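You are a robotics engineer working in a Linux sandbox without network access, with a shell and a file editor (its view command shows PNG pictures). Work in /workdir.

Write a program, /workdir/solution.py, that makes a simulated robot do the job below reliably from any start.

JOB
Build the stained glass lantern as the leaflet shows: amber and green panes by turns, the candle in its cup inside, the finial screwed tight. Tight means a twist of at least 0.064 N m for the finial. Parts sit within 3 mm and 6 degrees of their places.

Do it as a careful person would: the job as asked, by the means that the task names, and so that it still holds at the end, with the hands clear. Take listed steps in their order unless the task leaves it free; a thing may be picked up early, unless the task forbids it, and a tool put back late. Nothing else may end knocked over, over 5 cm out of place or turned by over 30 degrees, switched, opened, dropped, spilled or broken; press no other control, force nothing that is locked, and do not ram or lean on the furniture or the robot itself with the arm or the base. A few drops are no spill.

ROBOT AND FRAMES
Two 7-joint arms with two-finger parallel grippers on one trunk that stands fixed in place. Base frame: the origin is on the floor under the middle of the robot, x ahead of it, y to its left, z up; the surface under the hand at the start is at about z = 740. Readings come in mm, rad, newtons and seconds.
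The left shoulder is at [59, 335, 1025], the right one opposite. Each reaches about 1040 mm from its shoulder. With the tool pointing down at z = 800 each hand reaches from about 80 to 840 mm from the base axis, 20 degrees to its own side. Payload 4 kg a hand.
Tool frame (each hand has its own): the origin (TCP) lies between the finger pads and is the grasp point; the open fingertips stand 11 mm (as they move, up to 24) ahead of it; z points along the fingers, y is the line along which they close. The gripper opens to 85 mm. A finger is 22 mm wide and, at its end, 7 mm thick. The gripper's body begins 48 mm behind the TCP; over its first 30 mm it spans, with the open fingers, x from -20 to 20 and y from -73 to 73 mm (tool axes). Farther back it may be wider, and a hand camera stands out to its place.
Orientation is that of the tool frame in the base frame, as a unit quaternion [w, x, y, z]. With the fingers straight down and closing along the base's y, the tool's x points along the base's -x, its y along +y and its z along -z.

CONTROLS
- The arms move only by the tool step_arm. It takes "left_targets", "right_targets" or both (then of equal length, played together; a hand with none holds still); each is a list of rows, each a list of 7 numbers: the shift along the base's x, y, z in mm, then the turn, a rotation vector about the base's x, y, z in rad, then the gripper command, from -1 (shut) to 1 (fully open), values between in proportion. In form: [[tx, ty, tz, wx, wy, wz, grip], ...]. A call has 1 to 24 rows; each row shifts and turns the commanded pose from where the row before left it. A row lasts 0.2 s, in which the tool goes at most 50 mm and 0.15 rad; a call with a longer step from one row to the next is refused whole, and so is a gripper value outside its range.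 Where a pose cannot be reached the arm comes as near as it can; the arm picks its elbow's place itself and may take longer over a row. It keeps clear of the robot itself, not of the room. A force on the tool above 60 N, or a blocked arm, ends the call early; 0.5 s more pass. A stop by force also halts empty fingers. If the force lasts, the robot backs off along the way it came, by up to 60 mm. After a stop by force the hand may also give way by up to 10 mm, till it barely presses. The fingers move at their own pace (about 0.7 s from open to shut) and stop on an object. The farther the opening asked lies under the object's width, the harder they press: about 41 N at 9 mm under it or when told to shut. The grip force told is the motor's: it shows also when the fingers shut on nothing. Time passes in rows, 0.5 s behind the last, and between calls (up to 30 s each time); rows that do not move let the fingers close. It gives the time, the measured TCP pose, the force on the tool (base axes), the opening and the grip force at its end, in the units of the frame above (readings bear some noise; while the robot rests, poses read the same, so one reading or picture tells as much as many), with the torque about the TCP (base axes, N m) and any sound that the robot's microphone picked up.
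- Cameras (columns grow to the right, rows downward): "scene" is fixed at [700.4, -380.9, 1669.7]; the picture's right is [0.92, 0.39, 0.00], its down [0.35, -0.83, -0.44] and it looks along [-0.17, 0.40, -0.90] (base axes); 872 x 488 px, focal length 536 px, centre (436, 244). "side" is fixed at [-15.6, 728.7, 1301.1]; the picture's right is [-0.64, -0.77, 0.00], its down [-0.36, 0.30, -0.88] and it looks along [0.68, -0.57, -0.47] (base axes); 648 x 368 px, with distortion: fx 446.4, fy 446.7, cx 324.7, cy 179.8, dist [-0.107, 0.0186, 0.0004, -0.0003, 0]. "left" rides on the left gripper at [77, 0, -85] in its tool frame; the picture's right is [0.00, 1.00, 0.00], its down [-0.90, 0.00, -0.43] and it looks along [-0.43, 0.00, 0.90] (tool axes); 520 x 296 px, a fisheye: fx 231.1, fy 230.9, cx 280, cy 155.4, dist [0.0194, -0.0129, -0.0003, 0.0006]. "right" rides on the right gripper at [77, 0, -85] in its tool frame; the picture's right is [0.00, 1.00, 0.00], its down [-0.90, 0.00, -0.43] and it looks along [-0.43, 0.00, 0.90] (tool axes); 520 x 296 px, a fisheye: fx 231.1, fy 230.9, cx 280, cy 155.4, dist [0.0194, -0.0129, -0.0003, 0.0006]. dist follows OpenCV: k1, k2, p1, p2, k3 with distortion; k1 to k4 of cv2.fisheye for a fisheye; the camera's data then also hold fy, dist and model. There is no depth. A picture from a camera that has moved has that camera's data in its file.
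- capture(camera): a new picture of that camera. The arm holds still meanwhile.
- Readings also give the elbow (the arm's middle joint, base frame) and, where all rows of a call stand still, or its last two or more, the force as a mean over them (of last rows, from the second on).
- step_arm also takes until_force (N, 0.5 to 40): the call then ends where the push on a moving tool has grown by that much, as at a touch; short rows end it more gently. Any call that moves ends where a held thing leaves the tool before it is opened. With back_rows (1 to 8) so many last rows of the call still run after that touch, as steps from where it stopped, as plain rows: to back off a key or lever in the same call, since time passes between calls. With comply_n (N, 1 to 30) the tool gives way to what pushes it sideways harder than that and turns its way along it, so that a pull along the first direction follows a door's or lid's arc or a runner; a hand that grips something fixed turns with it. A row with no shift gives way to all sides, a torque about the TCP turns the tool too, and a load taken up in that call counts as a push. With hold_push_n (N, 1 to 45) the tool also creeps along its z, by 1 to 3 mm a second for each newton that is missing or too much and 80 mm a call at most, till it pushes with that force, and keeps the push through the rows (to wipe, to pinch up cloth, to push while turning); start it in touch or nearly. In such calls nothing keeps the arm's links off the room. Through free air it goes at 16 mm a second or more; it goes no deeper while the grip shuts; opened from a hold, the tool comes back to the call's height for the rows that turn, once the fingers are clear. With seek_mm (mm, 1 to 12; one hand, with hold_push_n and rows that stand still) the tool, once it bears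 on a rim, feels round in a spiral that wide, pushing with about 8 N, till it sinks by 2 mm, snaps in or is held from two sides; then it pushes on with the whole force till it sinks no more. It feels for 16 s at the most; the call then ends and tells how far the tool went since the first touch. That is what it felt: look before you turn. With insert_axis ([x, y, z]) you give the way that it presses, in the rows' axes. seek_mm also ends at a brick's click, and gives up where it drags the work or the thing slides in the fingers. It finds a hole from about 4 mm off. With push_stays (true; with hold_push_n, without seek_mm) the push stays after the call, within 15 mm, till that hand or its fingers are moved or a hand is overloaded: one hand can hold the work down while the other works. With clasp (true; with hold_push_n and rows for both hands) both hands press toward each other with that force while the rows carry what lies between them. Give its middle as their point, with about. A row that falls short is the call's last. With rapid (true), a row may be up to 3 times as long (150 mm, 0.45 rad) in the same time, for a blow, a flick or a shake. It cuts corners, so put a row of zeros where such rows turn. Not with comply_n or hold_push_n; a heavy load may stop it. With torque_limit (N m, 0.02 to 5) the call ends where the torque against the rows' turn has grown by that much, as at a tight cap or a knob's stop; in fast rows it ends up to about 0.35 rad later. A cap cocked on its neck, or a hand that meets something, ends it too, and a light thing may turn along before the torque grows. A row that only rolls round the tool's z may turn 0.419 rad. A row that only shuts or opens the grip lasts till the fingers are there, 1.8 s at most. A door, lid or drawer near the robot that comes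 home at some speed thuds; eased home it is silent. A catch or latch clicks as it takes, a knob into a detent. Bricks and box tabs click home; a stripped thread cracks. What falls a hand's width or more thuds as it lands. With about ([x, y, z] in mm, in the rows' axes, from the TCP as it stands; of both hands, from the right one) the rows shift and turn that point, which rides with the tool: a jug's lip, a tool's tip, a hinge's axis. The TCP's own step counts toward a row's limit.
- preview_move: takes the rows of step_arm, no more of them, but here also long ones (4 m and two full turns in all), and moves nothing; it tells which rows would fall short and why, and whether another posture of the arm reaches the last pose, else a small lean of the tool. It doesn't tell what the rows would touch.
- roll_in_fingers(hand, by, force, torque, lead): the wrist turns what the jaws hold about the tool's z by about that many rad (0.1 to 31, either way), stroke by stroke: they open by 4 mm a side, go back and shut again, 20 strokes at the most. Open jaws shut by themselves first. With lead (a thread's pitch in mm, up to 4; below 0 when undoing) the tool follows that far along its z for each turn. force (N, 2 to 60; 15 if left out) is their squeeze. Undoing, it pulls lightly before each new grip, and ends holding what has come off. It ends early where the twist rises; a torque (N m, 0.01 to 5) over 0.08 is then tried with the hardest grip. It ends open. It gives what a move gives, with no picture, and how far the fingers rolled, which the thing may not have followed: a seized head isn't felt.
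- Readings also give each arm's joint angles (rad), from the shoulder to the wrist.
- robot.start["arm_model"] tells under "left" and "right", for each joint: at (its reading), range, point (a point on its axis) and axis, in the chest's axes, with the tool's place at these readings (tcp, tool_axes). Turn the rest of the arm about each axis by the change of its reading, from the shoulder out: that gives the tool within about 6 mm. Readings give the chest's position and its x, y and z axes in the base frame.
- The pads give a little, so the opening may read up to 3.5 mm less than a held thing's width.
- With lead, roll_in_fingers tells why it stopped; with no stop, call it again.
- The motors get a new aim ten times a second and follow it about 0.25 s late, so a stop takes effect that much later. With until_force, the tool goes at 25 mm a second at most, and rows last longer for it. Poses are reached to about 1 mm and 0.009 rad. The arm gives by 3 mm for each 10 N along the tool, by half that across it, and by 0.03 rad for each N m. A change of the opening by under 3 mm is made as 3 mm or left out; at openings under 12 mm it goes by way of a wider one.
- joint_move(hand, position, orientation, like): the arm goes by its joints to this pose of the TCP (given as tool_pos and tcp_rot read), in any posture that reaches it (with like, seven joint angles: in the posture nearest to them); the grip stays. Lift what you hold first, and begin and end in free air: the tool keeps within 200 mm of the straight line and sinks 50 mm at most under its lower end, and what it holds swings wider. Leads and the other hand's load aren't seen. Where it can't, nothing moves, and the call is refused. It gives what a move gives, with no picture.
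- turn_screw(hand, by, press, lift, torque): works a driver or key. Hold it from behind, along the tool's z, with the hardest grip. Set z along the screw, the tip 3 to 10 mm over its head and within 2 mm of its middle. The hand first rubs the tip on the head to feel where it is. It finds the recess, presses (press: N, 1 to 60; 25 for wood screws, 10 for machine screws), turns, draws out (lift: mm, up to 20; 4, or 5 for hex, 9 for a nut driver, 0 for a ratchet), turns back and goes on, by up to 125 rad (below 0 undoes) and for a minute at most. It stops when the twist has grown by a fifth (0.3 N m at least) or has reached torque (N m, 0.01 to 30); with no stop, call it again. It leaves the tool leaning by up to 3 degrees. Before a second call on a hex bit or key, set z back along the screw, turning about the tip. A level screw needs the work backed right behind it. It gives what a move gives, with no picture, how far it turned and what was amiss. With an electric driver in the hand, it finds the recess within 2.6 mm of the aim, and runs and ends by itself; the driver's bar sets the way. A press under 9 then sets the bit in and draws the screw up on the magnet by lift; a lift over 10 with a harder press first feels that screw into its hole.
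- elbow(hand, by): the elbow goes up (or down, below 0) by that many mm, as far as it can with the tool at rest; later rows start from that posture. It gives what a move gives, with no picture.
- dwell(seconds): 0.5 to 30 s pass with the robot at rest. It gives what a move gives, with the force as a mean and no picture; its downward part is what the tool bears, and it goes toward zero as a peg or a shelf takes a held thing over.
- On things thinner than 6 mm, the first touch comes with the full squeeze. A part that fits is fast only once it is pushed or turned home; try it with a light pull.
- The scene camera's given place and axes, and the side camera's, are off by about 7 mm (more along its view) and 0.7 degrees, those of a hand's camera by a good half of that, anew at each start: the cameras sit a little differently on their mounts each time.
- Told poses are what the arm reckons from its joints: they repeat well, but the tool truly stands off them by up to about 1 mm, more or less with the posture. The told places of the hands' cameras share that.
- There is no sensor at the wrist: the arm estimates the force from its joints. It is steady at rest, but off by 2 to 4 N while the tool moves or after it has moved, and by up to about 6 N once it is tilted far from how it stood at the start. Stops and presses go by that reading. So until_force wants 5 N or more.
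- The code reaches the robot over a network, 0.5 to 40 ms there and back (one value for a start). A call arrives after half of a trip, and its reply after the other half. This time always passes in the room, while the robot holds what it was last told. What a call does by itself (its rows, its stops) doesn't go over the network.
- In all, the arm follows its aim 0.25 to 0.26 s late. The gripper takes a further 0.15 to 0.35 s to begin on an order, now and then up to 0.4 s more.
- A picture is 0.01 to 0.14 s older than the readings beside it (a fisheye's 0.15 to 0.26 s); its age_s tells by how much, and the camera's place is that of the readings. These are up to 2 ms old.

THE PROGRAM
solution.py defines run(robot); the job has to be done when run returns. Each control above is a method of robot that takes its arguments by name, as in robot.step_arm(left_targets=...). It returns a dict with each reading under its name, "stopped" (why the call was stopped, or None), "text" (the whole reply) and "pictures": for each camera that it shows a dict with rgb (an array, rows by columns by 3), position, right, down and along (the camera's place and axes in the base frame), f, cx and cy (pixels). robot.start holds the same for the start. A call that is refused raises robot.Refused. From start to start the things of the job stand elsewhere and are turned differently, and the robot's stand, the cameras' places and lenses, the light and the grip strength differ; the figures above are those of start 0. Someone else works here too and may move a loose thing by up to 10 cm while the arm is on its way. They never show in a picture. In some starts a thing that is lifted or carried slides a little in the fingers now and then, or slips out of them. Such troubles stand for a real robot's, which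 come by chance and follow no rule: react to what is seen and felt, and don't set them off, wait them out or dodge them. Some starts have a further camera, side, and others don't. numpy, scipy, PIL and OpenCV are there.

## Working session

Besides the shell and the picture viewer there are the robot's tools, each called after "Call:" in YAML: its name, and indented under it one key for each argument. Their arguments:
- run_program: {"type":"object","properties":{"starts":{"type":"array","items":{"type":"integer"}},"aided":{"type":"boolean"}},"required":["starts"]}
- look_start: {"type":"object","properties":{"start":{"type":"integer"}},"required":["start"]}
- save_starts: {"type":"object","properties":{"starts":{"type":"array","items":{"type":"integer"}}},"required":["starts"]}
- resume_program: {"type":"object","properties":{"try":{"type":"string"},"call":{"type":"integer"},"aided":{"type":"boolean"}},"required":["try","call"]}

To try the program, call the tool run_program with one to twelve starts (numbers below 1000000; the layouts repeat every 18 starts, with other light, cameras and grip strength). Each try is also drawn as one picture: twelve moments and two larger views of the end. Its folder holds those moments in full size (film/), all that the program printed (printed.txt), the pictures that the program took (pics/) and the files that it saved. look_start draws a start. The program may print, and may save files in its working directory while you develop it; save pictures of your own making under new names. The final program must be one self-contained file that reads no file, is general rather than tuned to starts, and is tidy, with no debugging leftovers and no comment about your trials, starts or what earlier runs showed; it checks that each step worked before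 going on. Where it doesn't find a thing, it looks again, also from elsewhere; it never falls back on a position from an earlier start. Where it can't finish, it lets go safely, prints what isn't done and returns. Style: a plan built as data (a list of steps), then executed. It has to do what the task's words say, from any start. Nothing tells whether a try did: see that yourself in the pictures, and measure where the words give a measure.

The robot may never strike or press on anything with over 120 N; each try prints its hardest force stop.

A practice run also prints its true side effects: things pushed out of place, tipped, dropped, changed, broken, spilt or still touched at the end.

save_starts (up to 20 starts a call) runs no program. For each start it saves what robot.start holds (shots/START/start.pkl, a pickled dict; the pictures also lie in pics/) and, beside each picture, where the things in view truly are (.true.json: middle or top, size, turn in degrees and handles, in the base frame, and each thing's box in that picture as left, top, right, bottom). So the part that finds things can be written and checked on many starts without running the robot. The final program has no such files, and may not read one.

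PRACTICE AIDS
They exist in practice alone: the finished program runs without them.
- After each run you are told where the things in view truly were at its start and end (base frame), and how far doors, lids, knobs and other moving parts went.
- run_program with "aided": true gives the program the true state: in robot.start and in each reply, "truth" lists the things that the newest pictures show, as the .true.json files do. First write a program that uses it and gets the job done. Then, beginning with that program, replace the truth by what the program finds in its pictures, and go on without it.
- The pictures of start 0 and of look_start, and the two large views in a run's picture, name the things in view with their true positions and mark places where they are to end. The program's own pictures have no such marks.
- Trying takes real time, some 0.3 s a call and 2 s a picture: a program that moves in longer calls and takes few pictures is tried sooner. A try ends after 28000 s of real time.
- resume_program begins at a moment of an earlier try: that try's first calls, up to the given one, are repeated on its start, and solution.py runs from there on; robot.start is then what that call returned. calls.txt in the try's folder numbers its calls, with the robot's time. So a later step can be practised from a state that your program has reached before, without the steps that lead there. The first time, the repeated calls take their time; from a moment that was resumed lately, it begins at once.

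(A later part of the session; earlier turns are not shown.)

```bash
cd /workdir && cat src/20_arm.py src/30_vision.py
```

```text
# ----------------------------------------------------------------------------------------- arms

ROW_SHIFT = 40.0        # per row in free air
ROW_TURN = 0.14         # rad per row
MAX_ROWS = 24
TOUCH = 6.0             # N
WALL_SIDE = -430.0      # the y beyond which an arm may meet a wall
USUAL_POSTURE = [0.0, 0.5, 0.0, 1.4, 0.0, 1.3, 0.0]     # rad
PARKED = {"left": pointing_down(420, 500, TABLE_Z + 270, 90), "right": pointing_down(430, -360, TABLE_Z + 270, -90)}


def fingertip(width):
    """How far the fingertips stand ahead of the TCP at this opening."""
    return np.sqrt(57.2 ** 2 - (width / 2 - 6.1) ** 2) - 33.0


def hand_points(width):
    """Points on the outside of the hand, in the tool frame."""
    tip, half = fingertip(width), width / 2
    fingers = [box((-11, 0, 11), span(y), (z,)) for y, z in
               ((half, tip), (half + 7, tip), (half + 13, tip - 12), (half + 20, tip - 38))]
    body = box(span(20), np.linspace(-half - 31, half + 31, 7), (-48,))
    camera = box((-60, 60, 80, 100), (-22, 0, 22), (-65, -105))
    wrist = rings(8, *((48, z) for z in range(-100, -311, -35)))
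    return np.vstack([*fingers, body, camera, wrist])


class Arm:
    """One arm with its gripper. Each move starts from the measured pose."""

    def __init__(self, robot, side):
        self.robot, self.side = robot, side
        self.sign = 1 if side == "left" else -1
        self.other_hand = place(PARKED["right" if side == "left" else "left"])      # while this one works
        model = robot.start["arm_model"][side]
        shoulder, elbow, wrist = np.array(model["point"])[[1, 3, 5]]
        self.shoulder = shoulder @ np.array(robot.start["chest axes"]) + robot.start["chest position"]
        self.length = norm(elbow - shoulder) + norm(wrist - elbow)
        self.hand_length = norm(model["tcp"] - wrist)
        self.roll_sense = np.sign(np.dot(model["axis"][6], model["tool_axes"][2]))
        self.read(robot.start)
        self.grip = min(self.width / 42.5 - 1, 1.0)
        self.mount = np.eye(4)      # correction of the told camera pose
        self.whites = []            # the table's tint in each picture of its camera
        self.held = None            # the thing in its fingers

    def read(self, reply):
        w, x, y, z = reply[self.side + "_tcp_rot"]
        self.pose = shift(*reply[self.side + "_tool_pos"])
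        self.pose[:3, :3] = Rotation.from_quat([x, y, z, w]).as_matrix()
        self.width = reply[self.side + "_grip_width"]
        self.elbow = reply[self.side + "_elbow"] - self.shoulder
        self.joints = reply[self.side + "_joint angles"]
        return reply

    def call(self, control, **arguments):
        return self.read(getattr(self.robot, control)(hand=self.side, **arguments))

    def wrist(self, pose):
        """The wrist's middle, seen from the shoulder."""
        return apply(pose, [0, 0, -self.hand_length]) - self.shoulder

    def distance(self, points):
        """How far the points are from the shoulder, seen from above."""
        return norm(points[..., :2] - self.shoulder[:2], axis=-1)

    def leeway(self, points):
        """How far the points lie inside the area in which the hand works well."""
        return np.minimum(650 - self.distance(points), norm((points - self.other_hand)[..., :2], axis=-1) - 260)

    def within_reach(self, pose):
        """The pose, drawn level towards the shoulder as far as the arm's length demands."""
        wrist = self.wrist(pose)
        most = np.sqrt((self.length - 8) ** 2 - wrist[2] ** 2)
        return shift(*wrist[:2] * min(most / norm(wrist[:2]) - 1, 0)) @ pose

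    def course(self, goals, step, turn):
        """Rows along straight lines through the goals, and the last joint's offset (rad) from
        the middle of its range at each. The hand spins the way that keeps this offset least."""
        rows, offsets, start, room = [], [], self.pose, -self.roll_sense * self.joints[6]
        for goal in goals:
            change = goal @ inv(start)
            spin = np.arctan2(change[1, 0] - change[0, 1], change[0, 0] + change[1, 1])
            swing = np.radians(wrap(bearing(self.wrist(goal)) - bearing(self.wrist(start))))
            offset = wrap(room + spin - swing, 2 * np.pi)
            spin, room = offset - room + swing, offset
            lean = rotation_vector(inv(start) @ turn_z(-np.degrees(spin)) @ goal)
            way = place(goal) - place(start)
            count = int(max(norm(way) / step, np.hypot(spin, norm(lean)) / turn)) + 1
            poses = [turn_z(np.degrees(spin * part)) @ start @ twist([0, 0, 0, *lean * part])
                     for part in np.linspace(0, 1, count + 1)]
            rows += [[*way / count, *rotation_vector(b @ inv(a)), self.grip] for a, b in zip(poses, poses[1:])]
            offsets.append(abs(offset))
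            start = goal
        return np.array(rows).tolist(), offsets

    def is_clear(self, pose):
        return norm((apply(pose, hand_points(85)) - self.other_hand)[:, :2], axis=1).min() > 150

    def can_pass(self, goals):
        rows, offsets = self.course(goals, step=2000, turn=1.2)
        if max(offsets) > 2.85 or any(norm(self.wrist(g)) > self.length - 4 or not self.is_clear(g) for g in goals):
            return False
        return "every row is in reach" in self.robot.preview_move(**{self.side + "_targets": rows})["text"]

    def play(self, rows, **options):
        """Plays the rows; returns why they were stopped, or None."""
        for first in range(0, len(rows), MAX_ROWS):
            targets = {self.side + "_targets": rows[first:first + MAX_ROWS]}
            stopped = self.read(self.robot.step_arm(**targets, **options))["stopped"]
            if stopped and "left the tool" in stopped:
                raise Setback(f"something slipped out of the {self.side} hand")
            if stopped:
                return stopped
        return None

    def move(self, *goals, step=ROW_SHIFT):
        """Moves through free air, and backs off from what it meets. Towards the wall's side it goes
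        in short legs, with an eye on the elbow."""
        rows, stopped = self.course(goals, step, ROW_TURN)[0], None
        leg = 5 if goals[-1][1, 3] < -150 else MAX_ROWS
        while rows and not stopped:
            start = place(self.pose)
            stopped, rows = self.play(rows[:leg]), rows[leg:]
            if stopped:
                back = start - place(self.pose)
                self.play(self.course([shift(*back * 40 / max(norm(back), 40)) @ self.pose], 15, ROW_TURN)[0])
            elif rows and self.shoulder[1] + self.elbow[1] < WALL_SIDE + 30:
                self.tuck_elbow()
        miss = inv(self.pose) @ goals[-1]
        if stopped or norm(place(miss)) > 12 or norm(rotation_vector(miss)) > 0.06:
            raise Setback(f"the {self.side} hand did not get to its goal ({stopped or 'out of reach'})")

    def settle(self, goal):
        """Moves, and makes up for what the joints' friction left over."""
        self.move(goal)
        for _ in range(2):
            if norm(place(goal) - place(self.pose)) > 0.6:
                self.move(goal)
        if norm(place(goal) - place(self.pose)) > 3:
            raise Setback(f"the {self.side} hand does not settle at its goal")

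    def feel(self, way, step=4.0, force=TOUCH):
        """Shifts the hand slowly by way; returns whether it was stopped by a touch."""
        count, goal = int(norm(way) / step) + 1, place(self.pose) + way
        row = [float(part / count) for part in way] + [0.0, 0.0, 0.0, self.grip]
        if self.play([row] * count, until_force=force):
            return True
        if norm(goal - place(self.pose)) > 12:
            raise Setback(f"the {self.side} hand did not get to its goal")
        return False

    def strain(self, pose):
        """How far (rad) the last joint would be from the middle of its range at this pose."""
        return self.course([pose], step=2000, turn=1.2)[1][0]

    def tuck_elbow(self):
        """Raises the elbow if it has strayed outwards, where there may be a wall."""
        wrist = self.wrist(self.pose)
        normal = np.cross(wrist, self.elbow)
        if self.sign * normal[2] / norm(normal) > 0.22 * norm(wrist[:2]) / norm(wrist):
            self.call("elbow", by=200)

    def is_twisted(self):
        """Whether the shoulder or the wrist stands turned over, so that a joint would soon meet its end."""
        return max(abs(self.joints[0]), abs(self.joints[4])) > 1.6

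    def untwist(self):
        x, y, z, w = Rotation.from_matrix(self.pose[:3, :3]).as_quat().tolist()
        self.call("joint_move", position=place(self.pose).tolist(), orientation=[w, x, y, z], like=USUAL_POSTURE)

    def rest(self):
        self.play([[0.0] * 6 + [self.grip]])

    def jaws(self, width):
        self.grip = float(np.clip(width / 42.5 - 1, -1, 1))
        self.rest()


# --------------------------------------------------------------------------------------- vision

WORKSPACE = np.array([[250.0, 860.0], [-550.0, 650.0]])     # where things are looked for: x and y
CELL = 4.0                                                  # of the grid that is searched
BLUR = 0.4                                                  # pixels by which a whole outline may look too wide
CONTRAST = np.array([[0.5, 0.5, 0.5], [1.5, -1.5, 0.0], [1.0, 1.0, -2.0]])      # tints count more than shadows
WHITISH = [MATERIALS.index("pale"), MATERIALS.index("wax")]
# The odds of an overexposed pixel: in general, and of a white one where the table is that bright too.
GLINT = [{"brass": 0.5, "pale": 0.5, "wood": 0.5}.get(name, 0) for name in MATERIALS]
GLARE = [{"table": 0.65, "pale": 0.35}.get(name, 0) for name in MATERIALS]


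def colour_odds(features):
    """For each pixel, how likely each material is, by heavy-tailed bell curves."""
    odds = []
    for mean, spread, (a, b, c) in PALETTE.values():
        whiten = inv(np.linalg.cholesky([[1, a, b], [a, 1, c], [b, c, 1]])) / spread
        distance = cv2.transform(cv2.transform(features, np.c_[whiten, -whiten @ mean]) ** 2, np.ones((1, 3)))
        odds.append(cv2.pow(4 + distance, -3.5) * np.float32(np.linalg.det(whiten)))
    return np.dstack(odds) / sum(odds)[..., None]


def sample(image, pixels):
    pixels = pixels.astype(np.float32)
    return cv2.remap(image, pixels[..., 0], pixels[..., 1], cv2.INTER_LINEAR)


class View:
    """A picture of a hand's fisheye camera."""

    def __init__(self, arm, picture):
        self.arm = arm
        self.told = shift(*picture["position"])
        axes = np.transpose([picture["right"], picture["down"], picture["along"]])
        self.told[:3, :3] = Rotation.from_matrix(axes).as_matrix()
        self.focal = np.array([picture["f"], picture["fy"]])
        self.centre = np.array([picture["cx"], picture["cy"]])
        self.bend = np.array([*picture["dist"][::-1], 1.0])
        self.hand = Thing("hand", arm.pose, solids=hand_solids(arm.width))
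        self.size = picture["rgb"].shape[1::-1]
        self.grid = np.stack(np.meshgrid(*(np.arange(1.5, length, 4) for length in self.size)), -1)
        self.read_colours(picture["rgb"].astype(np.float32))

    @property
    def pose(self):
        return self.told @ self.arm.mount

    def project(self, points):
        local = apply(inv(self.pose), points)
        off_axis = norm(local[..., :2], axis=-1, keepdims=True) + 1e-9
        angle = np.arctan2(off_axis, local[..., 2:])
        bent = angle * np.polyval(self.bend, np.minimum(angle, 1.3) ** 2)
        return self.centre + self.focal * local[..., :2] / off_axis * bent

    def rays(self, pixels):
        flat = (pixels - self.centre) / self.focal
        angle = bent = norm(flat, axis=-1, keepdims=True) + 1e-9
        for _ in range(4):
            angle = bent / np.polyval(self.bend, angle ** 2)
        return np.concatenate([flat / bent * np.sin(angle), np.cos(angle)], -1) @ self.pose[:3, :3].T

    def inside(self, pixels, margin=3):
        return (((pixels > margin) & (pixels < np.subtract(self.size, 1 + margin))).all(-1)
                & (norm((pixels - self.centre) / self.focal, axis=-1) < 1.08))

    def scene(self, things):
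        """The hand and the things; what the hand holds is put where it was for this picture."""
        return [self.hand, *(Thing(thing.kind, thing.seat, self.hand) if thing.carrier is self.arm else thing
                             for thing in things)]

    def free_of(self, things):
        """Which points of the picture's coarse grid show neither the hand nor one of the things."""
        distances = cast(place(self.pose), self.rays(self.grid).reshape(-1, 3), self.scene(things))[2]
        return self.inside(self.grid, 0) & ~ndimage.binary_dilation(np.isfinite(distances).reshape(self.grid.shape[:2]))

    def table_colour(self, rgb):
        """The table's tint, its mean brightness, and its brightness around each pixel."""
        rays, origin = self.rays(self.grid), place(self.pose)
        ground = origin[:2] + rays[..., :2] * (origin[2] - TABLE_Z) / np.maximum(-rays[..., 2:], 1e-3)
        table = self.free_of([]) & ((ground > WORKSPACE[:, 0] + 40) & (ground < WORKSPACE[:, 1] - 80)).all(-1)
        small = cv2.resize(rgb, table.shape[::-1], interpolation=cv2.INTER_AREA) + 1
        bright, tint = small.mean(2), small / small.mean(2, keepdims=True)
        white = table & (small.max(2) > 250) & (small.min(2) > 215)
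        table &= small.max(2) <= 250
        if table.sum() < 50:
            raise Setback(f"the {self.arm.side} camera does not see the table")
        table &= bright > 0.55 * np.percentile(bright[table], 80)
        self.arm.whites.append(np.median(tint[table], axis=0))
        off_white = np.abs(tint - np.median(self.arm.whites, axis=0)).max(2)
        table &= off_white < max(0.025, np.percentile(off_white[table], 10))
        level, weight = np.median(bright[table | white]), (table | white).astype(np.float32)
        total, weight = ndimage.gaussian_filter([weight * bright, weight], (0, 6, 6))
        return np.median(tint[table], axis=0), level, cv2.resize((total + 0.02 * level) / (weight + 0.02), self.size)

    def read_colours(self, rgb):
        """Balances the picture on the table's grey, and finds the odds of the materials at each pixel."""
        tint, level, light = self.table_colour(rgb)
        self.contrast = cv2.transform(rgb / tint / level, CONTRAST)
        red, green, blue = cv2.split(cv2.GaussianBlur(rgb, (0, 0), 0.7) / tint / light[..., None] + 0.05)
        self.odds = colour_odds(np.log(np.dstack([(red + green + blue) / 3.15, red / green, blue / green])))
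        light *= tint.max()
        overexposed = rgb.max(2) > np.clip(1.2 * light, 230, 250)
        self.glare = overexposed & (rgb.min(2) > 215) & (light > 215)
        self.odds[overexposed], self.odds[self.glare] = GLINT, GLARE


class Outline:
    """Points on those edges of a thing that a view should show, given the other things."""

    def __init__(self, thing, view, things):
        self.thing, self.view = thing, view
        pose = thing.pose
        eye = apply(inv(pose), place(view.pose))
        points, tangents, owners = [], [], []
        for solid in thing.solids:
            ahead = (solid.middle - eye) / norm(solid.middle - eye)
            across = np.cross(ahead, np.eye(3)[np.abs(ahead).argmin()])
            rays = solid.points - eye
            flat = rays @ np.transpose([across, np.cross(ahead, across)]) / np.maximum(rays @ ahead, 1)[:, None]
            corners = solid.points[cv2.convexHull(flat.astype(np.float32), returnPoints=False)[:, 0]]
            corners = np.vstack([corners, corners[:1]])
            lengths = norm(np.diff(view.project(apply(pose, corners)), axis=0), axis=1) + 1e-6
            marks = np.r_[0, lengths.cumsum()]
            steps = np.arange(0, marks[-1], max(2.0, np.sqrt(marks[-1]) / 6))
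            side = np.searchsorted(marks, steps, "right") - 1
            tangents.append(np.diff(corners, axis=0)[side] / lengths[side, None])
            points.append(corners[side] + tangents[-1] * (steps - marks[side])[:, None])
            owners += [solid] * len(steps)
        self.points, self.tangents = np.vstack(points), np.vstack(tangents)
        pixels, normals = self.pixels()
        rays = view.rays(np.vstack([pixels - 0.5 * normals, pixels + 2.0 * normals]))
        scene = dict.fromkeys([thing, *view.scene(other for other in things if other is not thing)])
        solids, materials, distances = (a.reshape(2, -1) for a in cast(place(view.pose), rays, scene))
        keep = (view.inside(pixels) & (solids[0] == np.array(owners)) & (materials[0] != materials[1])
                & (distances[1] > distances[0] - 8) & ~np.isin(solids[1], view.hand.solids))
        glare = sample(view.glare.astype(np.float32), np.stack([pixels - 2 * normals, pixels + 2 * normals])) > 0.5
        keep &= ~(glare.all(0) & np.isin(materials[0], WHITISH))
        if thing is view.hand:
            keep &= np.isin(solids[0], thing.solids[:2])
        self.points, self.tangents, self.materials = self.points[keep], self.tangents[keep], materials[:, keep]

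    def pixels(self):
        """Where the points lie in the picture, and the edge's outward normals there."""
        pixels, further = self.view.project(apply(self.thing.pose, [self.points, self.points + 0.1 * self.tangents]))
        along = (further - pixels) / (norm(further - pixels, axis=1, keepdims=True) + 1e-9)
        return pixels, along[:, ::-1] * [1, -1]

    def measure(self, reach):
        """Looks across the edge, about reach pixels far. Returns for each point how far out the edge
        is seen, how clear it is (0 to 1), how well it confirms the pose, and how the point's pixel
        moves out as the point shifts."""
        pixels, normals = self.pixels()
        steps = np.arange(-np.ceil(1.6 * reach) - 3, np.ceil(1.6 * reach) + 3.1, 0.5)
        lines = pixels[:, None] + steps[:, None] * normals[:, None]
        colour, odds = sample(self.view.contrast, lines), sample(self.view.odds, lines)
        own = odds[..., self.thing.materials].sum(2)
        alien = odds[..., [TABLE, OTHER]].sum(2) + 1 - own
        stands_out = ((own[:, (steps < -0.7) & (steps > -3.2)].max(1) > 0.3)
                      & ((alien[:, steps > 2].mean(1) > 0.5) | (self.materials[1] != TABLE)))
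        narrow, wide = colour[:, 6:-2] - colour[:, 2:-6], colour[:, 8:] - colour[:, :-8]
        slope = np.maximum((narrow * wide).sum(2) / (norm(wide, axis=2) + 1e-3), 0)
        rows = np.arange(len(pixels))
        inner = odds[rows, :, self.materials[0]] - odds[rows, :, self.materials[1]]
        shaded = (self.materials[1] == TABLE) & (self.materials[0] != OTHER)
        inner[shaded] = 0.5 * (inner - odds[..., TABLE] - 2 * odds[..., OTHER])[shaded]
        fitting = np.clip(0.25 + inner[:, :-8] - inner[:, 8:], 0.03, 1)
        steps = steps[4:-4]
        peaks = (slope[:, 1:-1] >= slope[:, :-2]) & (slope[:, 1:-1] > slope[:, 2:])
        score = (np.sqrt(slope) * fitting * np.exp(-0.5 * (steps / reach) ** 2))[:, 1:-1] * peaks
        best = score.argmax(1) + 1
        before, top, after = (slope[rows, best + k] for k in (-1, 0, 1))
        offset = steps[best] + 0.25 * np.clip((after - before) / (2 * top - before - after + 1e-6), -2, 2)
        clearness = np.clip(top / 0.12 - 0.15, 0, 1) * (score.max(1) > 0) * np.minimum(4 * fitting[rows, best], 1)
        moved = self.view.project(apply(self.thing.pose, self.points) + 0.1 * np.eye(3)[:, None])
        confirms = ((clearness > 0.12) & stands_out) / (1 + (offset / 1.8) ** 4)
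        return offset, clearness, confirms, ((moved - pixels) * normals).sum(2).T / 0.1


def outlines(thing, views, things):
    corners = apply(thing.pose, thing.corners)
    found = (Outline(thing, view, things) for view in views if view.inside(view.project(corners)).any())
    return [outline for outline in found if len(outline.points) > 3]


def quality(thing, views, things):
    """The share of the thing's outline that the views confirm. It is low where little of it is in view,
    and nil where another of its kind already accounts for what is seen."""
    twins = [other for other in things if other.kind == thing.kind and other is not thing]
    confirms = [outline.measure(1.5)[2] for outline in outlines(thing, views, things)]
    if len(confirms) < min(len(views), 2) or any(norm(twin.middle - thing.middle) < 30 for twin in twins):
        return 0.0
    return sum(part.sum() for part in confirms) / max(sum(map(len, confirms)), 40)


def pull(points, gradient, pivot):
    """How the points' pixels move out as a body shifts along and turns about the pivot's axes."""
    return np.hstack([gradient @ pivot[:3, :3], np.cross(points - place(pivot), gradient) @ pivot[:3, :3]])


def adjust(free, views, things, reaches=(5, 3, 1.5), mount_play=None):
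    """Moves things till their outlines lie on the edges in the views, and with mount_play the cameras
    on their mounts too. free gives for each thing a pivot and its play: how far it is likely to
    shift along and to turn about the pivot's axes."""
    bodies = list(free) + (list(dict.fromkeys(view.arm for view in views)) if mount_play else [])
    plays = [free[body][1] if body in free else mount_play for body in bodies]
    spread = np.concatenate([[*play[:3], *np.radians(play[3:])] for play in plays]) + 1e-5
    slot = {body: slice(6 * k, 6 * k + 6) for k, body in enumerate(bodies)}
    total = np.zeros(len(spread))
    for reach in reaches:
        edges = [outline for thing in free for outline in
                 outlines(thing, [view for view in views if thing.kind != "hand" or thing is view.hand], things)]
        for _ in range(3):
            matrix, vector = np.diag(spread ** -2.0), -total / spread ** 2
            for outline in edges:
                thing, view = outline.thing, outline.view
                offset, clearness, _, gradient = outline.measure(reach)
                points = apply(thing.pose, outline.points)
                rows = np.zeros((len(points), len(spread)))
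                rows[:, slot[thing]] = pull(points, gradient, free[thing][0])
                if mount_play:
                    rows[:, slot[view.arm]] = -pull(points, gradient, view.pose)
                weight = clearness / (1 + (2 * offset / reach) ** 2) * min(1.0, 150 / len(points))
                weighted = rows.T * weight
                weighted -= np.outer(weighted.sum(1), weight) / (weight.sum() + BLUR ** -2)
                matrix += weighted @ rows
                vector += weighted @ offset
            step = np.linalg.solve(matrix, vector)
            total += step
            for body in bodies:
                if body in free:
                    pivot = free[body][0]
                    body.pose = pivot @ twist(step[slot[body]]) @ inv(pivot) @ body.pose
                else:
                    body.mount = body.mount @ twist(step[slot[body]])


def on_table(thing):
    """The pivot and the play of a thing that stands or lies on something level."""
    return shift(*thing.middle), (10, 10, 0, 0, 0, 12)


def in_slot(thing):
    """The pivot and the play of a pane that stands in a rack or is held out by the other hand."""
    return thing.pose, (0.7, 2, 0, 0.3, 1.5, 1)


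def in_seat(thing):
    """The pivot and the play of a part that has been fitted, but may not be fully down."""
    return thing.pose, (1, 1, 5, 0.5, 0.5, 1)


def anyhow(thing):
    """The pivot and the play of a thing that may be tilted or off the table."""
    return shift(*thing.middle), (6, 6, 6, 8, 8, 8)


def in_hand(thing):
    """The pivot and the play of a held thing, which slides downwards if at all."""
    tool = thing.carrier.pose
    pivot = shift(*apply(tool, [0, 0, 12])) @ turn_z(bearing(tool[:3, 1]) - 90)
    return pivot, (0.6, 0.5, 6, 0.5, 1.2 if thing.kind in PANES else 0.6, 2 if thing.kind == "roof" else 0.5)


def refine(thing, starts, play, views, things, least):
    """Adjusts the thing from each of the poses in starts and keeps the one that the views confirm best.
    Returns its quality if that reaches least; else 0, and the thing is left as it was."""
    best, seat = 0.0, thing.seat
    for pose in starts:
        thing.pose = pose
        adjust({thing: play(thing)}, views, things, reaches=(5, 3, 2, 1.5))
        score = quality(thing, views, things)
        if score > max(least, best + 0.02):
            best, seat = score, thing.seat
    thing.seat = seat
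    return best


def candidates(thing, poses, views, things, area):
    """The most likely places in the area for the thing in one of the poses, going by its colours."""
    riders = [other for other in things if other.rides_on(thing)]
    known = [other for other in things if other is not thing and other not in riders]
    materials = list({material for part in (thing, *riders) for material in part.materials} - {OTHER})
    xs, ys = (np.arange(low - 100, high + 100, CELL) for low, high in area)
    shares = [(view, view.odds[..., materials].sum(2), view.free_of(known).astype(np.float32)) for view in views]
    layers, found = {}, []
    for rest in poses:
        z = TABLE_Z + round(apply(rest, thing.solids[0].middle)[2])
        if z not in layers:
            points = np.stack(np.meshgrid(xs, ys, [z]), -1)[:, :, 0]
            total, weight = 0, 0.05
            for view, share, free in shares:
                pixels = view.project(points)
                trust = sample(free, (pixels - 1.5) / 4)
                total, weight = total + trust * sample(share, pixels), weight + trust
            layers[z] = total / weight
        footprint = np.zeros((53, 53), np.uint8)
        hull = cv2.convexHull(np.int32(16 * (26 + apply(rest, thing.corners)[:, :2] / CELL)))
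        cv2.fillConvexPoly(footprint, hull, 1, shift=4)
        distance = ndimage.distance_transform_edt(1 - footprint)
        ring = (distance > 1) & (distance < 4.5)
        score = cv2.filter2D(layers[z], -1, footprint / footprint.sum() - ring / ring.sum())[25:-25, 25:-25]
        for row, column in np.argwhere((score == ndimage.maximum_filter(score, 9)) & (score > 0.15)):
            found.append((score[row, column], shift(xs[column + 25], ys[row + 25], TABLE_Z) @ rest))
    chosen = []
    for _, pose in sorted(found, key=lambda entry: -entry[0]):
        alike = [other for other in chosen if other[2, :3] @ pose[2, :3] > 0.5]
        changes = [inv(other) @ pose for other in alike]
        if len(alike) < 5 and all(norm(place(c)) > 25 or norm(rotation_vector(c)) > 0.7 for c in changes):
            chosen.append(pose)
    return chosen


def tumbled(thing, views, things, area, seed):
    """A pose in the area, at any tilt, in which the thing's body covers much of its colour and little else."""
    dice = np.random.default_rng(seed)
    body = thing.solids[thing.kind in PANES]
    points = dice.dirichlet([0.5 / len(body.points)] * len(body.points), 80) @ (body.points - body.middle)
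    shares = []
    for view in views:
        others = view.scene(other for other in things if other is not thing)
        expected = cast(place(view.pose), view.rays(view.grid).reshape(-1, 3), others)[1]
        share = sample(cv2.blur(np.minimum(3 * view.odds[..., body.material], 1), (4, 4)), view.grid)
        share = cv2.morphologyEx(share, cv2.MORPH_CLOSE, np.ones((5, 5))) - 0.4
        taken = ndimage.binary_dilation(expected.reshape(share.shape) == body.material)
        shares.append(np.where(taken, np.minimum(share, 0), share))
    grid = box(*(np.arange(low, high, 8) for low, high in area), TABLE_Z + np.arange(2, 130, 8))
    score = sum(sample(share, (view.project(grid.reshape(-1, 16, 3)) - 1.5) / 4)
                for view, share in zip(views, shares))
    places = np.repeat(grid[np.argsort(-score.ravel())[:200]], 20, axis=0)
    turns = Rotation.random(len(places), dice)
    for spread in (1.0, 1.0, 0.7, 0.5, 0.3, 0.2, 0.1, 0.05, 0.0):
        spun, score = np.einsum("nij,kj->nki", turns.as_matrix(), points), 0
        places[:, 2] = np.maximum(places[:, 2], TABLE_Z - spun[..., 2].min(1))
        for view, share in zip(views, shares):
            pixels = view.project(spun + places[:, None])
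            centred = pixels - pixels.mean(1, keepdims=True)
            size = np.abs(np.linalg.det(centred.transpose(0, 2, 1) @ centred)) ** 0.5
            score += size * sample(share, (pixels - 1.5) / 4).mean(1)
        best = np.repeat(np.argsort(-score)[:50], 30)
        turns = Rotation.from_rotvec(dice.normal(0, 0.3 * spread, (len(best), 3))) * turns[best]
        places = places[best] + dice.normal(0, 8 * spread, (len(best), 3))
    return twist([*places[0], *turns[0].as_rotvec()]) @ shift(*-body.middle)
```

```bash
cd /workdir && cat src/40_bench.py
```

```text
# ---------------------------------------------------------------------------------------- bench

CLEARANCE = 25.0        # between the highest thing and whatever travels over it
SURVEY = [      # from where the whole table is seen: hand, x, y, height and yaw
    ("right", 560, -100, 300, -60), ("right", 560, -330, 300, -150),
    ("right", 420, -330, 220, -250), ("right", 520, -200, 200, -90),
    ("left", 560, 120, 300, 20), ("left", 580, 450, 300, 140),
    ("left", 420, 400, 220, 260), ("left", 520, 250, 200, 90),
]
# The least quality of a thing: one that was searched for, one that is where it was expected, one in its seat.
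FOUND = {"candle": 0.68, "amber": 0.68, "green": 0.68}      # else 0.55
STILL_THERE = {"candle": 0.6, "cup": 0.42, "amber": 0.44}   # else 0.48
SEATED = {"candle": 0.62, "amber": 0.4, "finial": 0.3}      # else 0.48


def gap(points, things):
    """How far each point is from the things, taken as reaching down to the table."""
    least = np.full(len(points), np.inf)
    for solid in (apply(thing.pose, solid.points) for thing in things for solid in thing.solids):
        corners = cv2.convexHull(solid[:, :2].astype(np.float32))[:, 0]
        sides = np.roll(corners, -1, axis=0) - corners
        offsets = points[:, None, :2] - corners
        along = np.clip((offsets * sides).sum(2) / (sides ** 2).sum(1), 0, 1)
        level = norm(offsets - along[..., None] * sides, axis=2).min(1)
        inside = (sides[:, 0] * offsets[..., 1] > sides[:, 1] * offsets[..., 0]).all(1)
        least = np.minimum(least, np.maximum(np.where(inside, -level, level), points[:, 2] - solid[:, 2].max()))
    return least


def at_rest(thing):
    """The thing's pose, set level on the table."""
    return shift(*thing.middle[:2], TABLE_Z) @ turn_z(bearing((thing.pose @ inv(thing.rest))[:3, 0])) @ thing.rest


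def glass_colour(pane, views):
    spots = apply(pane.pose, box((0,), span(17), (70, 80, 90)))[None]
    votes = sum(sample(view.odds, view.project(spots))[0].sum(0) for view in views)
    return max(PANES, key=lambda colour: votes[MATERIALS.index(colour)])


def search(thing, views, area, things):
    """Looks for the thing in the area, at its height if it rides on another. Returns whether it is there."""
    height = thing.pose[2, 3] - TABLE_Z if thing.carrier else 0
    starts = candidates(thing, [shift(z=height) @ pose for pose in rests_all_round(thing.kind)], views, things, area)
    least = FOUND.get(thing.kind, 0.55)
    if thing.kind in PANES:
        return len(views) > 3 and search_pane(thing, starts, views, area, things, least)
    if not refine(thing, starts, on_table, views, things, least):
        return thing.kind == "roof" and len(views) > 3 and refine(thing, starts, anyhow, views, things, 0.7)
    panes = [pane for pane in things if pane.carrier is thing and pane.kind in PANES]
    if panes:
        scores = []
        for _ in range(360 // SYMMETRY[thing.kind]):
            thing.pose = thing.pose @ turn_z(SYMMETRY[thing.kind])
            scores.append((sum(quality(pane, views, things) for pane in panes), len(scores), thing.pose))
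        thing.pose = max(scores)[2]
    return True


def search_pane(pane, starts, views, area, things, least):
    """Looks for a pane that rests on the table or leans on something. Its axes are taken to point upwards."""
    level = refine(pane, starts, on_table, views, things, least)
    starts = [pane.pose, *(tumbled(pane, views, things, area, seed) for seed in range(3))]
    tilted = refine(pane, starts, anyhow, views, things, max(level, least) + 0.04)
    pane.pose = max(same_pane(pane.pose), key=lambda pose: pose[2, :3].sum())
    if norm(apply(at_rest(pane) - pane.pose, pane.corners), axis=1).max() < 8:
        pane.pose = at_rest(pane)
    return level or tilted


class Bench:
    """Knows where the things are, looks for them, and takes the hands over them."""

    def __init__(self, robot):
        self.robot = robot
        self.left, self.right = self.arms = Arm(robot, "left"), Arm(robot, "right")
        self.things = []
        self.setbacks = 0       # in the present step

    def all(self, *kinds):
        return [thing for thing in self.things if thing.kind in kinds]

    def the(self, kind):
        return self.all(kind)[0]

    def besides(self, carrier):
        """All things but this one and those that ride on it; carrier may be an arm too."""
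        return [thing for thing in self.things if thing is not carrier and not thing.rides_on(carrier)]

    def by_distance(self, point):
        return sorted(self.arms, key=lambda arm: arm.distance(point))

    def over(self, arm, pose):
        """The pose, raised till the hand and its load clear everything."""
        top = max([TABLE_Z + 115] + [apply(thing.pose, thing.corners)[:, 2].max() for thing in self.besides(arm)])
        load = [apply(arm.held.seat, arm.held.corners)] if arm.held else []
        hang = -(np.vstack([hand_points(12), *load]) @ pose[2, :3]).min()
        return arm.within_reach(at_height(pose, max(top + hang + CLEARANCE, pose[2, 3])))

    def rise(self, arm):
        goal = self.over(arm, arm.pose)
        if goal[2, 3] > arm.pose[2, 3] + 3:
            arm.move(goal)

    def park(self, arm):
        if norm((place(arm.pose) - place(PARKED[arm.side]))[:2]) > 40:
            self.rise(arm)
            arm.tuck_elbow()
            arm.move(self.over(arm, PARKED[arm.side]))
            arm.tuck_elbow()

    def make_way(self, arm):
        """Gets an arm ready to travel. The other one is parked, unless it holds something out level."""
        other = self.left if arm is self.right else self.right
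        if not other.held or other.pose[2, 2] < -0.5:
            self.park(other)
        arm.tuck_elbow()
        if arm.is_twisted() and not arm.held:
            self.rise(arm)
            arm.move(pointing_down(480, 200 * arm.sign, TABLE_Z + 320, 180))
            arm.untwist()

    def travel(self, arm, pose):
        self.make_way(arm)
        self.rise(arm)
        arm.move(self.over(arm, pose))

    def look(self, arm):
        arm.rest()
        return View(arm, self.robot.capture(camera=arm.side)["pictures"][arm.side])

    def look_from(self, side, x, y, height, yaw):
        arm = getattr(self, side)
        self.travel(arm, pointing_down(x, y, TABLE_Z + height, yaw))
        return self.look(arm)

    def views_of(self, point, height):
        """Four pictures of a place: the first by a hand that is near by, if there is one, the others from around."""
        arm = min(self.arms, key=lambda arm: norm(place(arm.pose) - point))
        near_by = norm((place(arm.pose) - point)[:2]) < 220 and arm.pose[2, 2] < -0.5
        if near_by:
            self.rise(arm)
            yield self.look(arm)
        arm = self.by_distance(point)[0]
        for yaw in (75, 180, -75, 130)[:4 - near_by]:
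            yaw += bearing(point - arm.shoulder) + 15 * (self.setbacks % 3 - 1)
            spot = point - apply(turn_z(yaw), [height / 3, 0, 0])
            x, y, _ = arm.shoulder + (spot - arm.shoulder) * np.clip(1, *np.divide((380, 620), arm.distance(spot)))
            yield self.look_from(arm.side, x, max(y, WALL_SIDE + 100), height, yaw)

    def survey(self):
        """Finds all things, and how the cameras sit on their mounts."""
        self.things = []
        aside = 25 * (-1) ** self.setbacks * (self.setbacks > 0)
        views = [self.look_from(side, x - 15 * self.setbacks, y, height, yaw + aside)
                 for side, x, y, height, yaw in SURVEY]
        hands = {view.hand: (UPRIGHT, (0,) * 6) for view in views}
        adjust(hands, views, [], (10, 6, 3, 1.5), (4, 4, 8, 0.3, 0.3, 0.3))
        for kinds in (("frame", "roof", "rack", "rack"), ("cup", "finial", "candle")):
            for kind in kinds:
                thing = Thing(kind, UPRIGHT)
                panes = [Thing("amber", slot, thing) for slot in SLOTS if kind == "rack"]
                if not search(thing, views, WORKSPACE, self.things + panes):
                    raise Setback(f"no {kind} is seen")
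                self.things += [thing, *(Thing(glass_colour(pane, views), pane.seat, thing) for pane in panes)]
            loose = {thing: on_table(thing) for thing in self.things if thing.carrier is None}
            adjust(loose, views, self.things, (4, 2, 1.5), (2, 2, 3, 0.4, 0.4, 0.4))
        if len(self.all("green")) != 3:
            raise Setback("three panes of each colour are not seen")

    def refit(self, thing, views):
        """Corrects the pose of a resting thing. Returns whether it is about where it was expected."""
        starts, play = [thing.pose], in_slot if thing.kind in PANES and thing.carrier else on_table
        if thing.carrier in self.all("rack"):
            slot = thing.carrier.pose @ min(SLOTS, key=lambda slot: norm(place(slot) - place(thing.seat)))
            starts += [slot @ turn_y(-2), slot @ turn_y(2)]
        return refine(thing, starts, play, views, self.things, STILL_THERE.get(thing.kind, 0.48) + thing.doubt)

    def stands_proud(self, thing, views):
        """How far a fitted thing is seen above its seat; None if it is not seen there."""
        seat = thing.seat
        self.refit(thing.carrier, views)
        starts = [shift(z=height) @ thing.pose for height in (0, 8, 16)]
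        seen = refine(thing, starts, in_seat, views, self.things, SEATED.get(thing.kind, 0.48))
        offset, thing.seat = place(thing.seat) - place(seat), seat
        return offset[2] if seen and norm(offset[:2]) < 4.5 else None

    def is_there(self, thing, views):
        if thing.carrier in self.all("frame", "roof"):
            return self.stands_proud(thing, views) is not None
        return self.refit(thing, views)

    def find(self, thing, homes=()):
        """Searches for a thing near its last place and then everywhere; what it rides on has moved with it.
        homes are the likely seats of a thing that has got away, each with its carrier."""
        centre, carrier, seat = thing.middle, thing.carrier, thing.seat
        near = np.clip(centre[:2, None] + [-160, 160], WORKSPACE[:, :1], WORKSPACE[:, 1:])
        others, views = self.besides(carrier) if carrier else self.things, []
        for view in itertools.chain(self.views_of(centre, 260), (self.look_from(*stop) for stop in SURVEY)):
            views.append(view)
            for thing.carrier, thing.seat in homes:
                if self.is_there(thing, views[:4]):
                    return
            thing.carrier, thing.seat = carrier, seat
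            if search(thing, views, near if len(views) <= 4 else WORKSPACE, others):
                if carrier:
                    carrier.pose, thing.seat = thing.pose @ inv(seat), seat
                return
        thing.carrier, thing.seat = homes[-1] if homes else (carrier, seat)
        raise Setback(f"the {thing.name} is not found")

    def track_down(self, thing, homes):
        """Finds a thing that has got away, in one of its homes or on the table."""
        thing.carrier, thing.seat = None, shift(*thing.middle[:2], TABLE_Z)
        self.find(thing, homes)

    def locate(self, thing, view):
        """Corrects the pose of a resting thing. If it is not seen there, finds it and raises a Setback."""
        racked = thing.carrier in self.all("rack")
        if racked:
            self.locate(thing.carrier, view)
        if self.refit(thing, [view]):
            return
        expected = thing.middle
        if racked:
            self.track_down(thing, [(thing.carrier, thing.seat)])
        elif thing.carrier not in self.arms:
            self.find(thing)
        if norm(thing.middle - expected) < 8:
            thing.doubt = max(thing.doubt - 0.1, -0.2)
        raise Setback(f"the {thing.name} was not seen where it was expected")
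```

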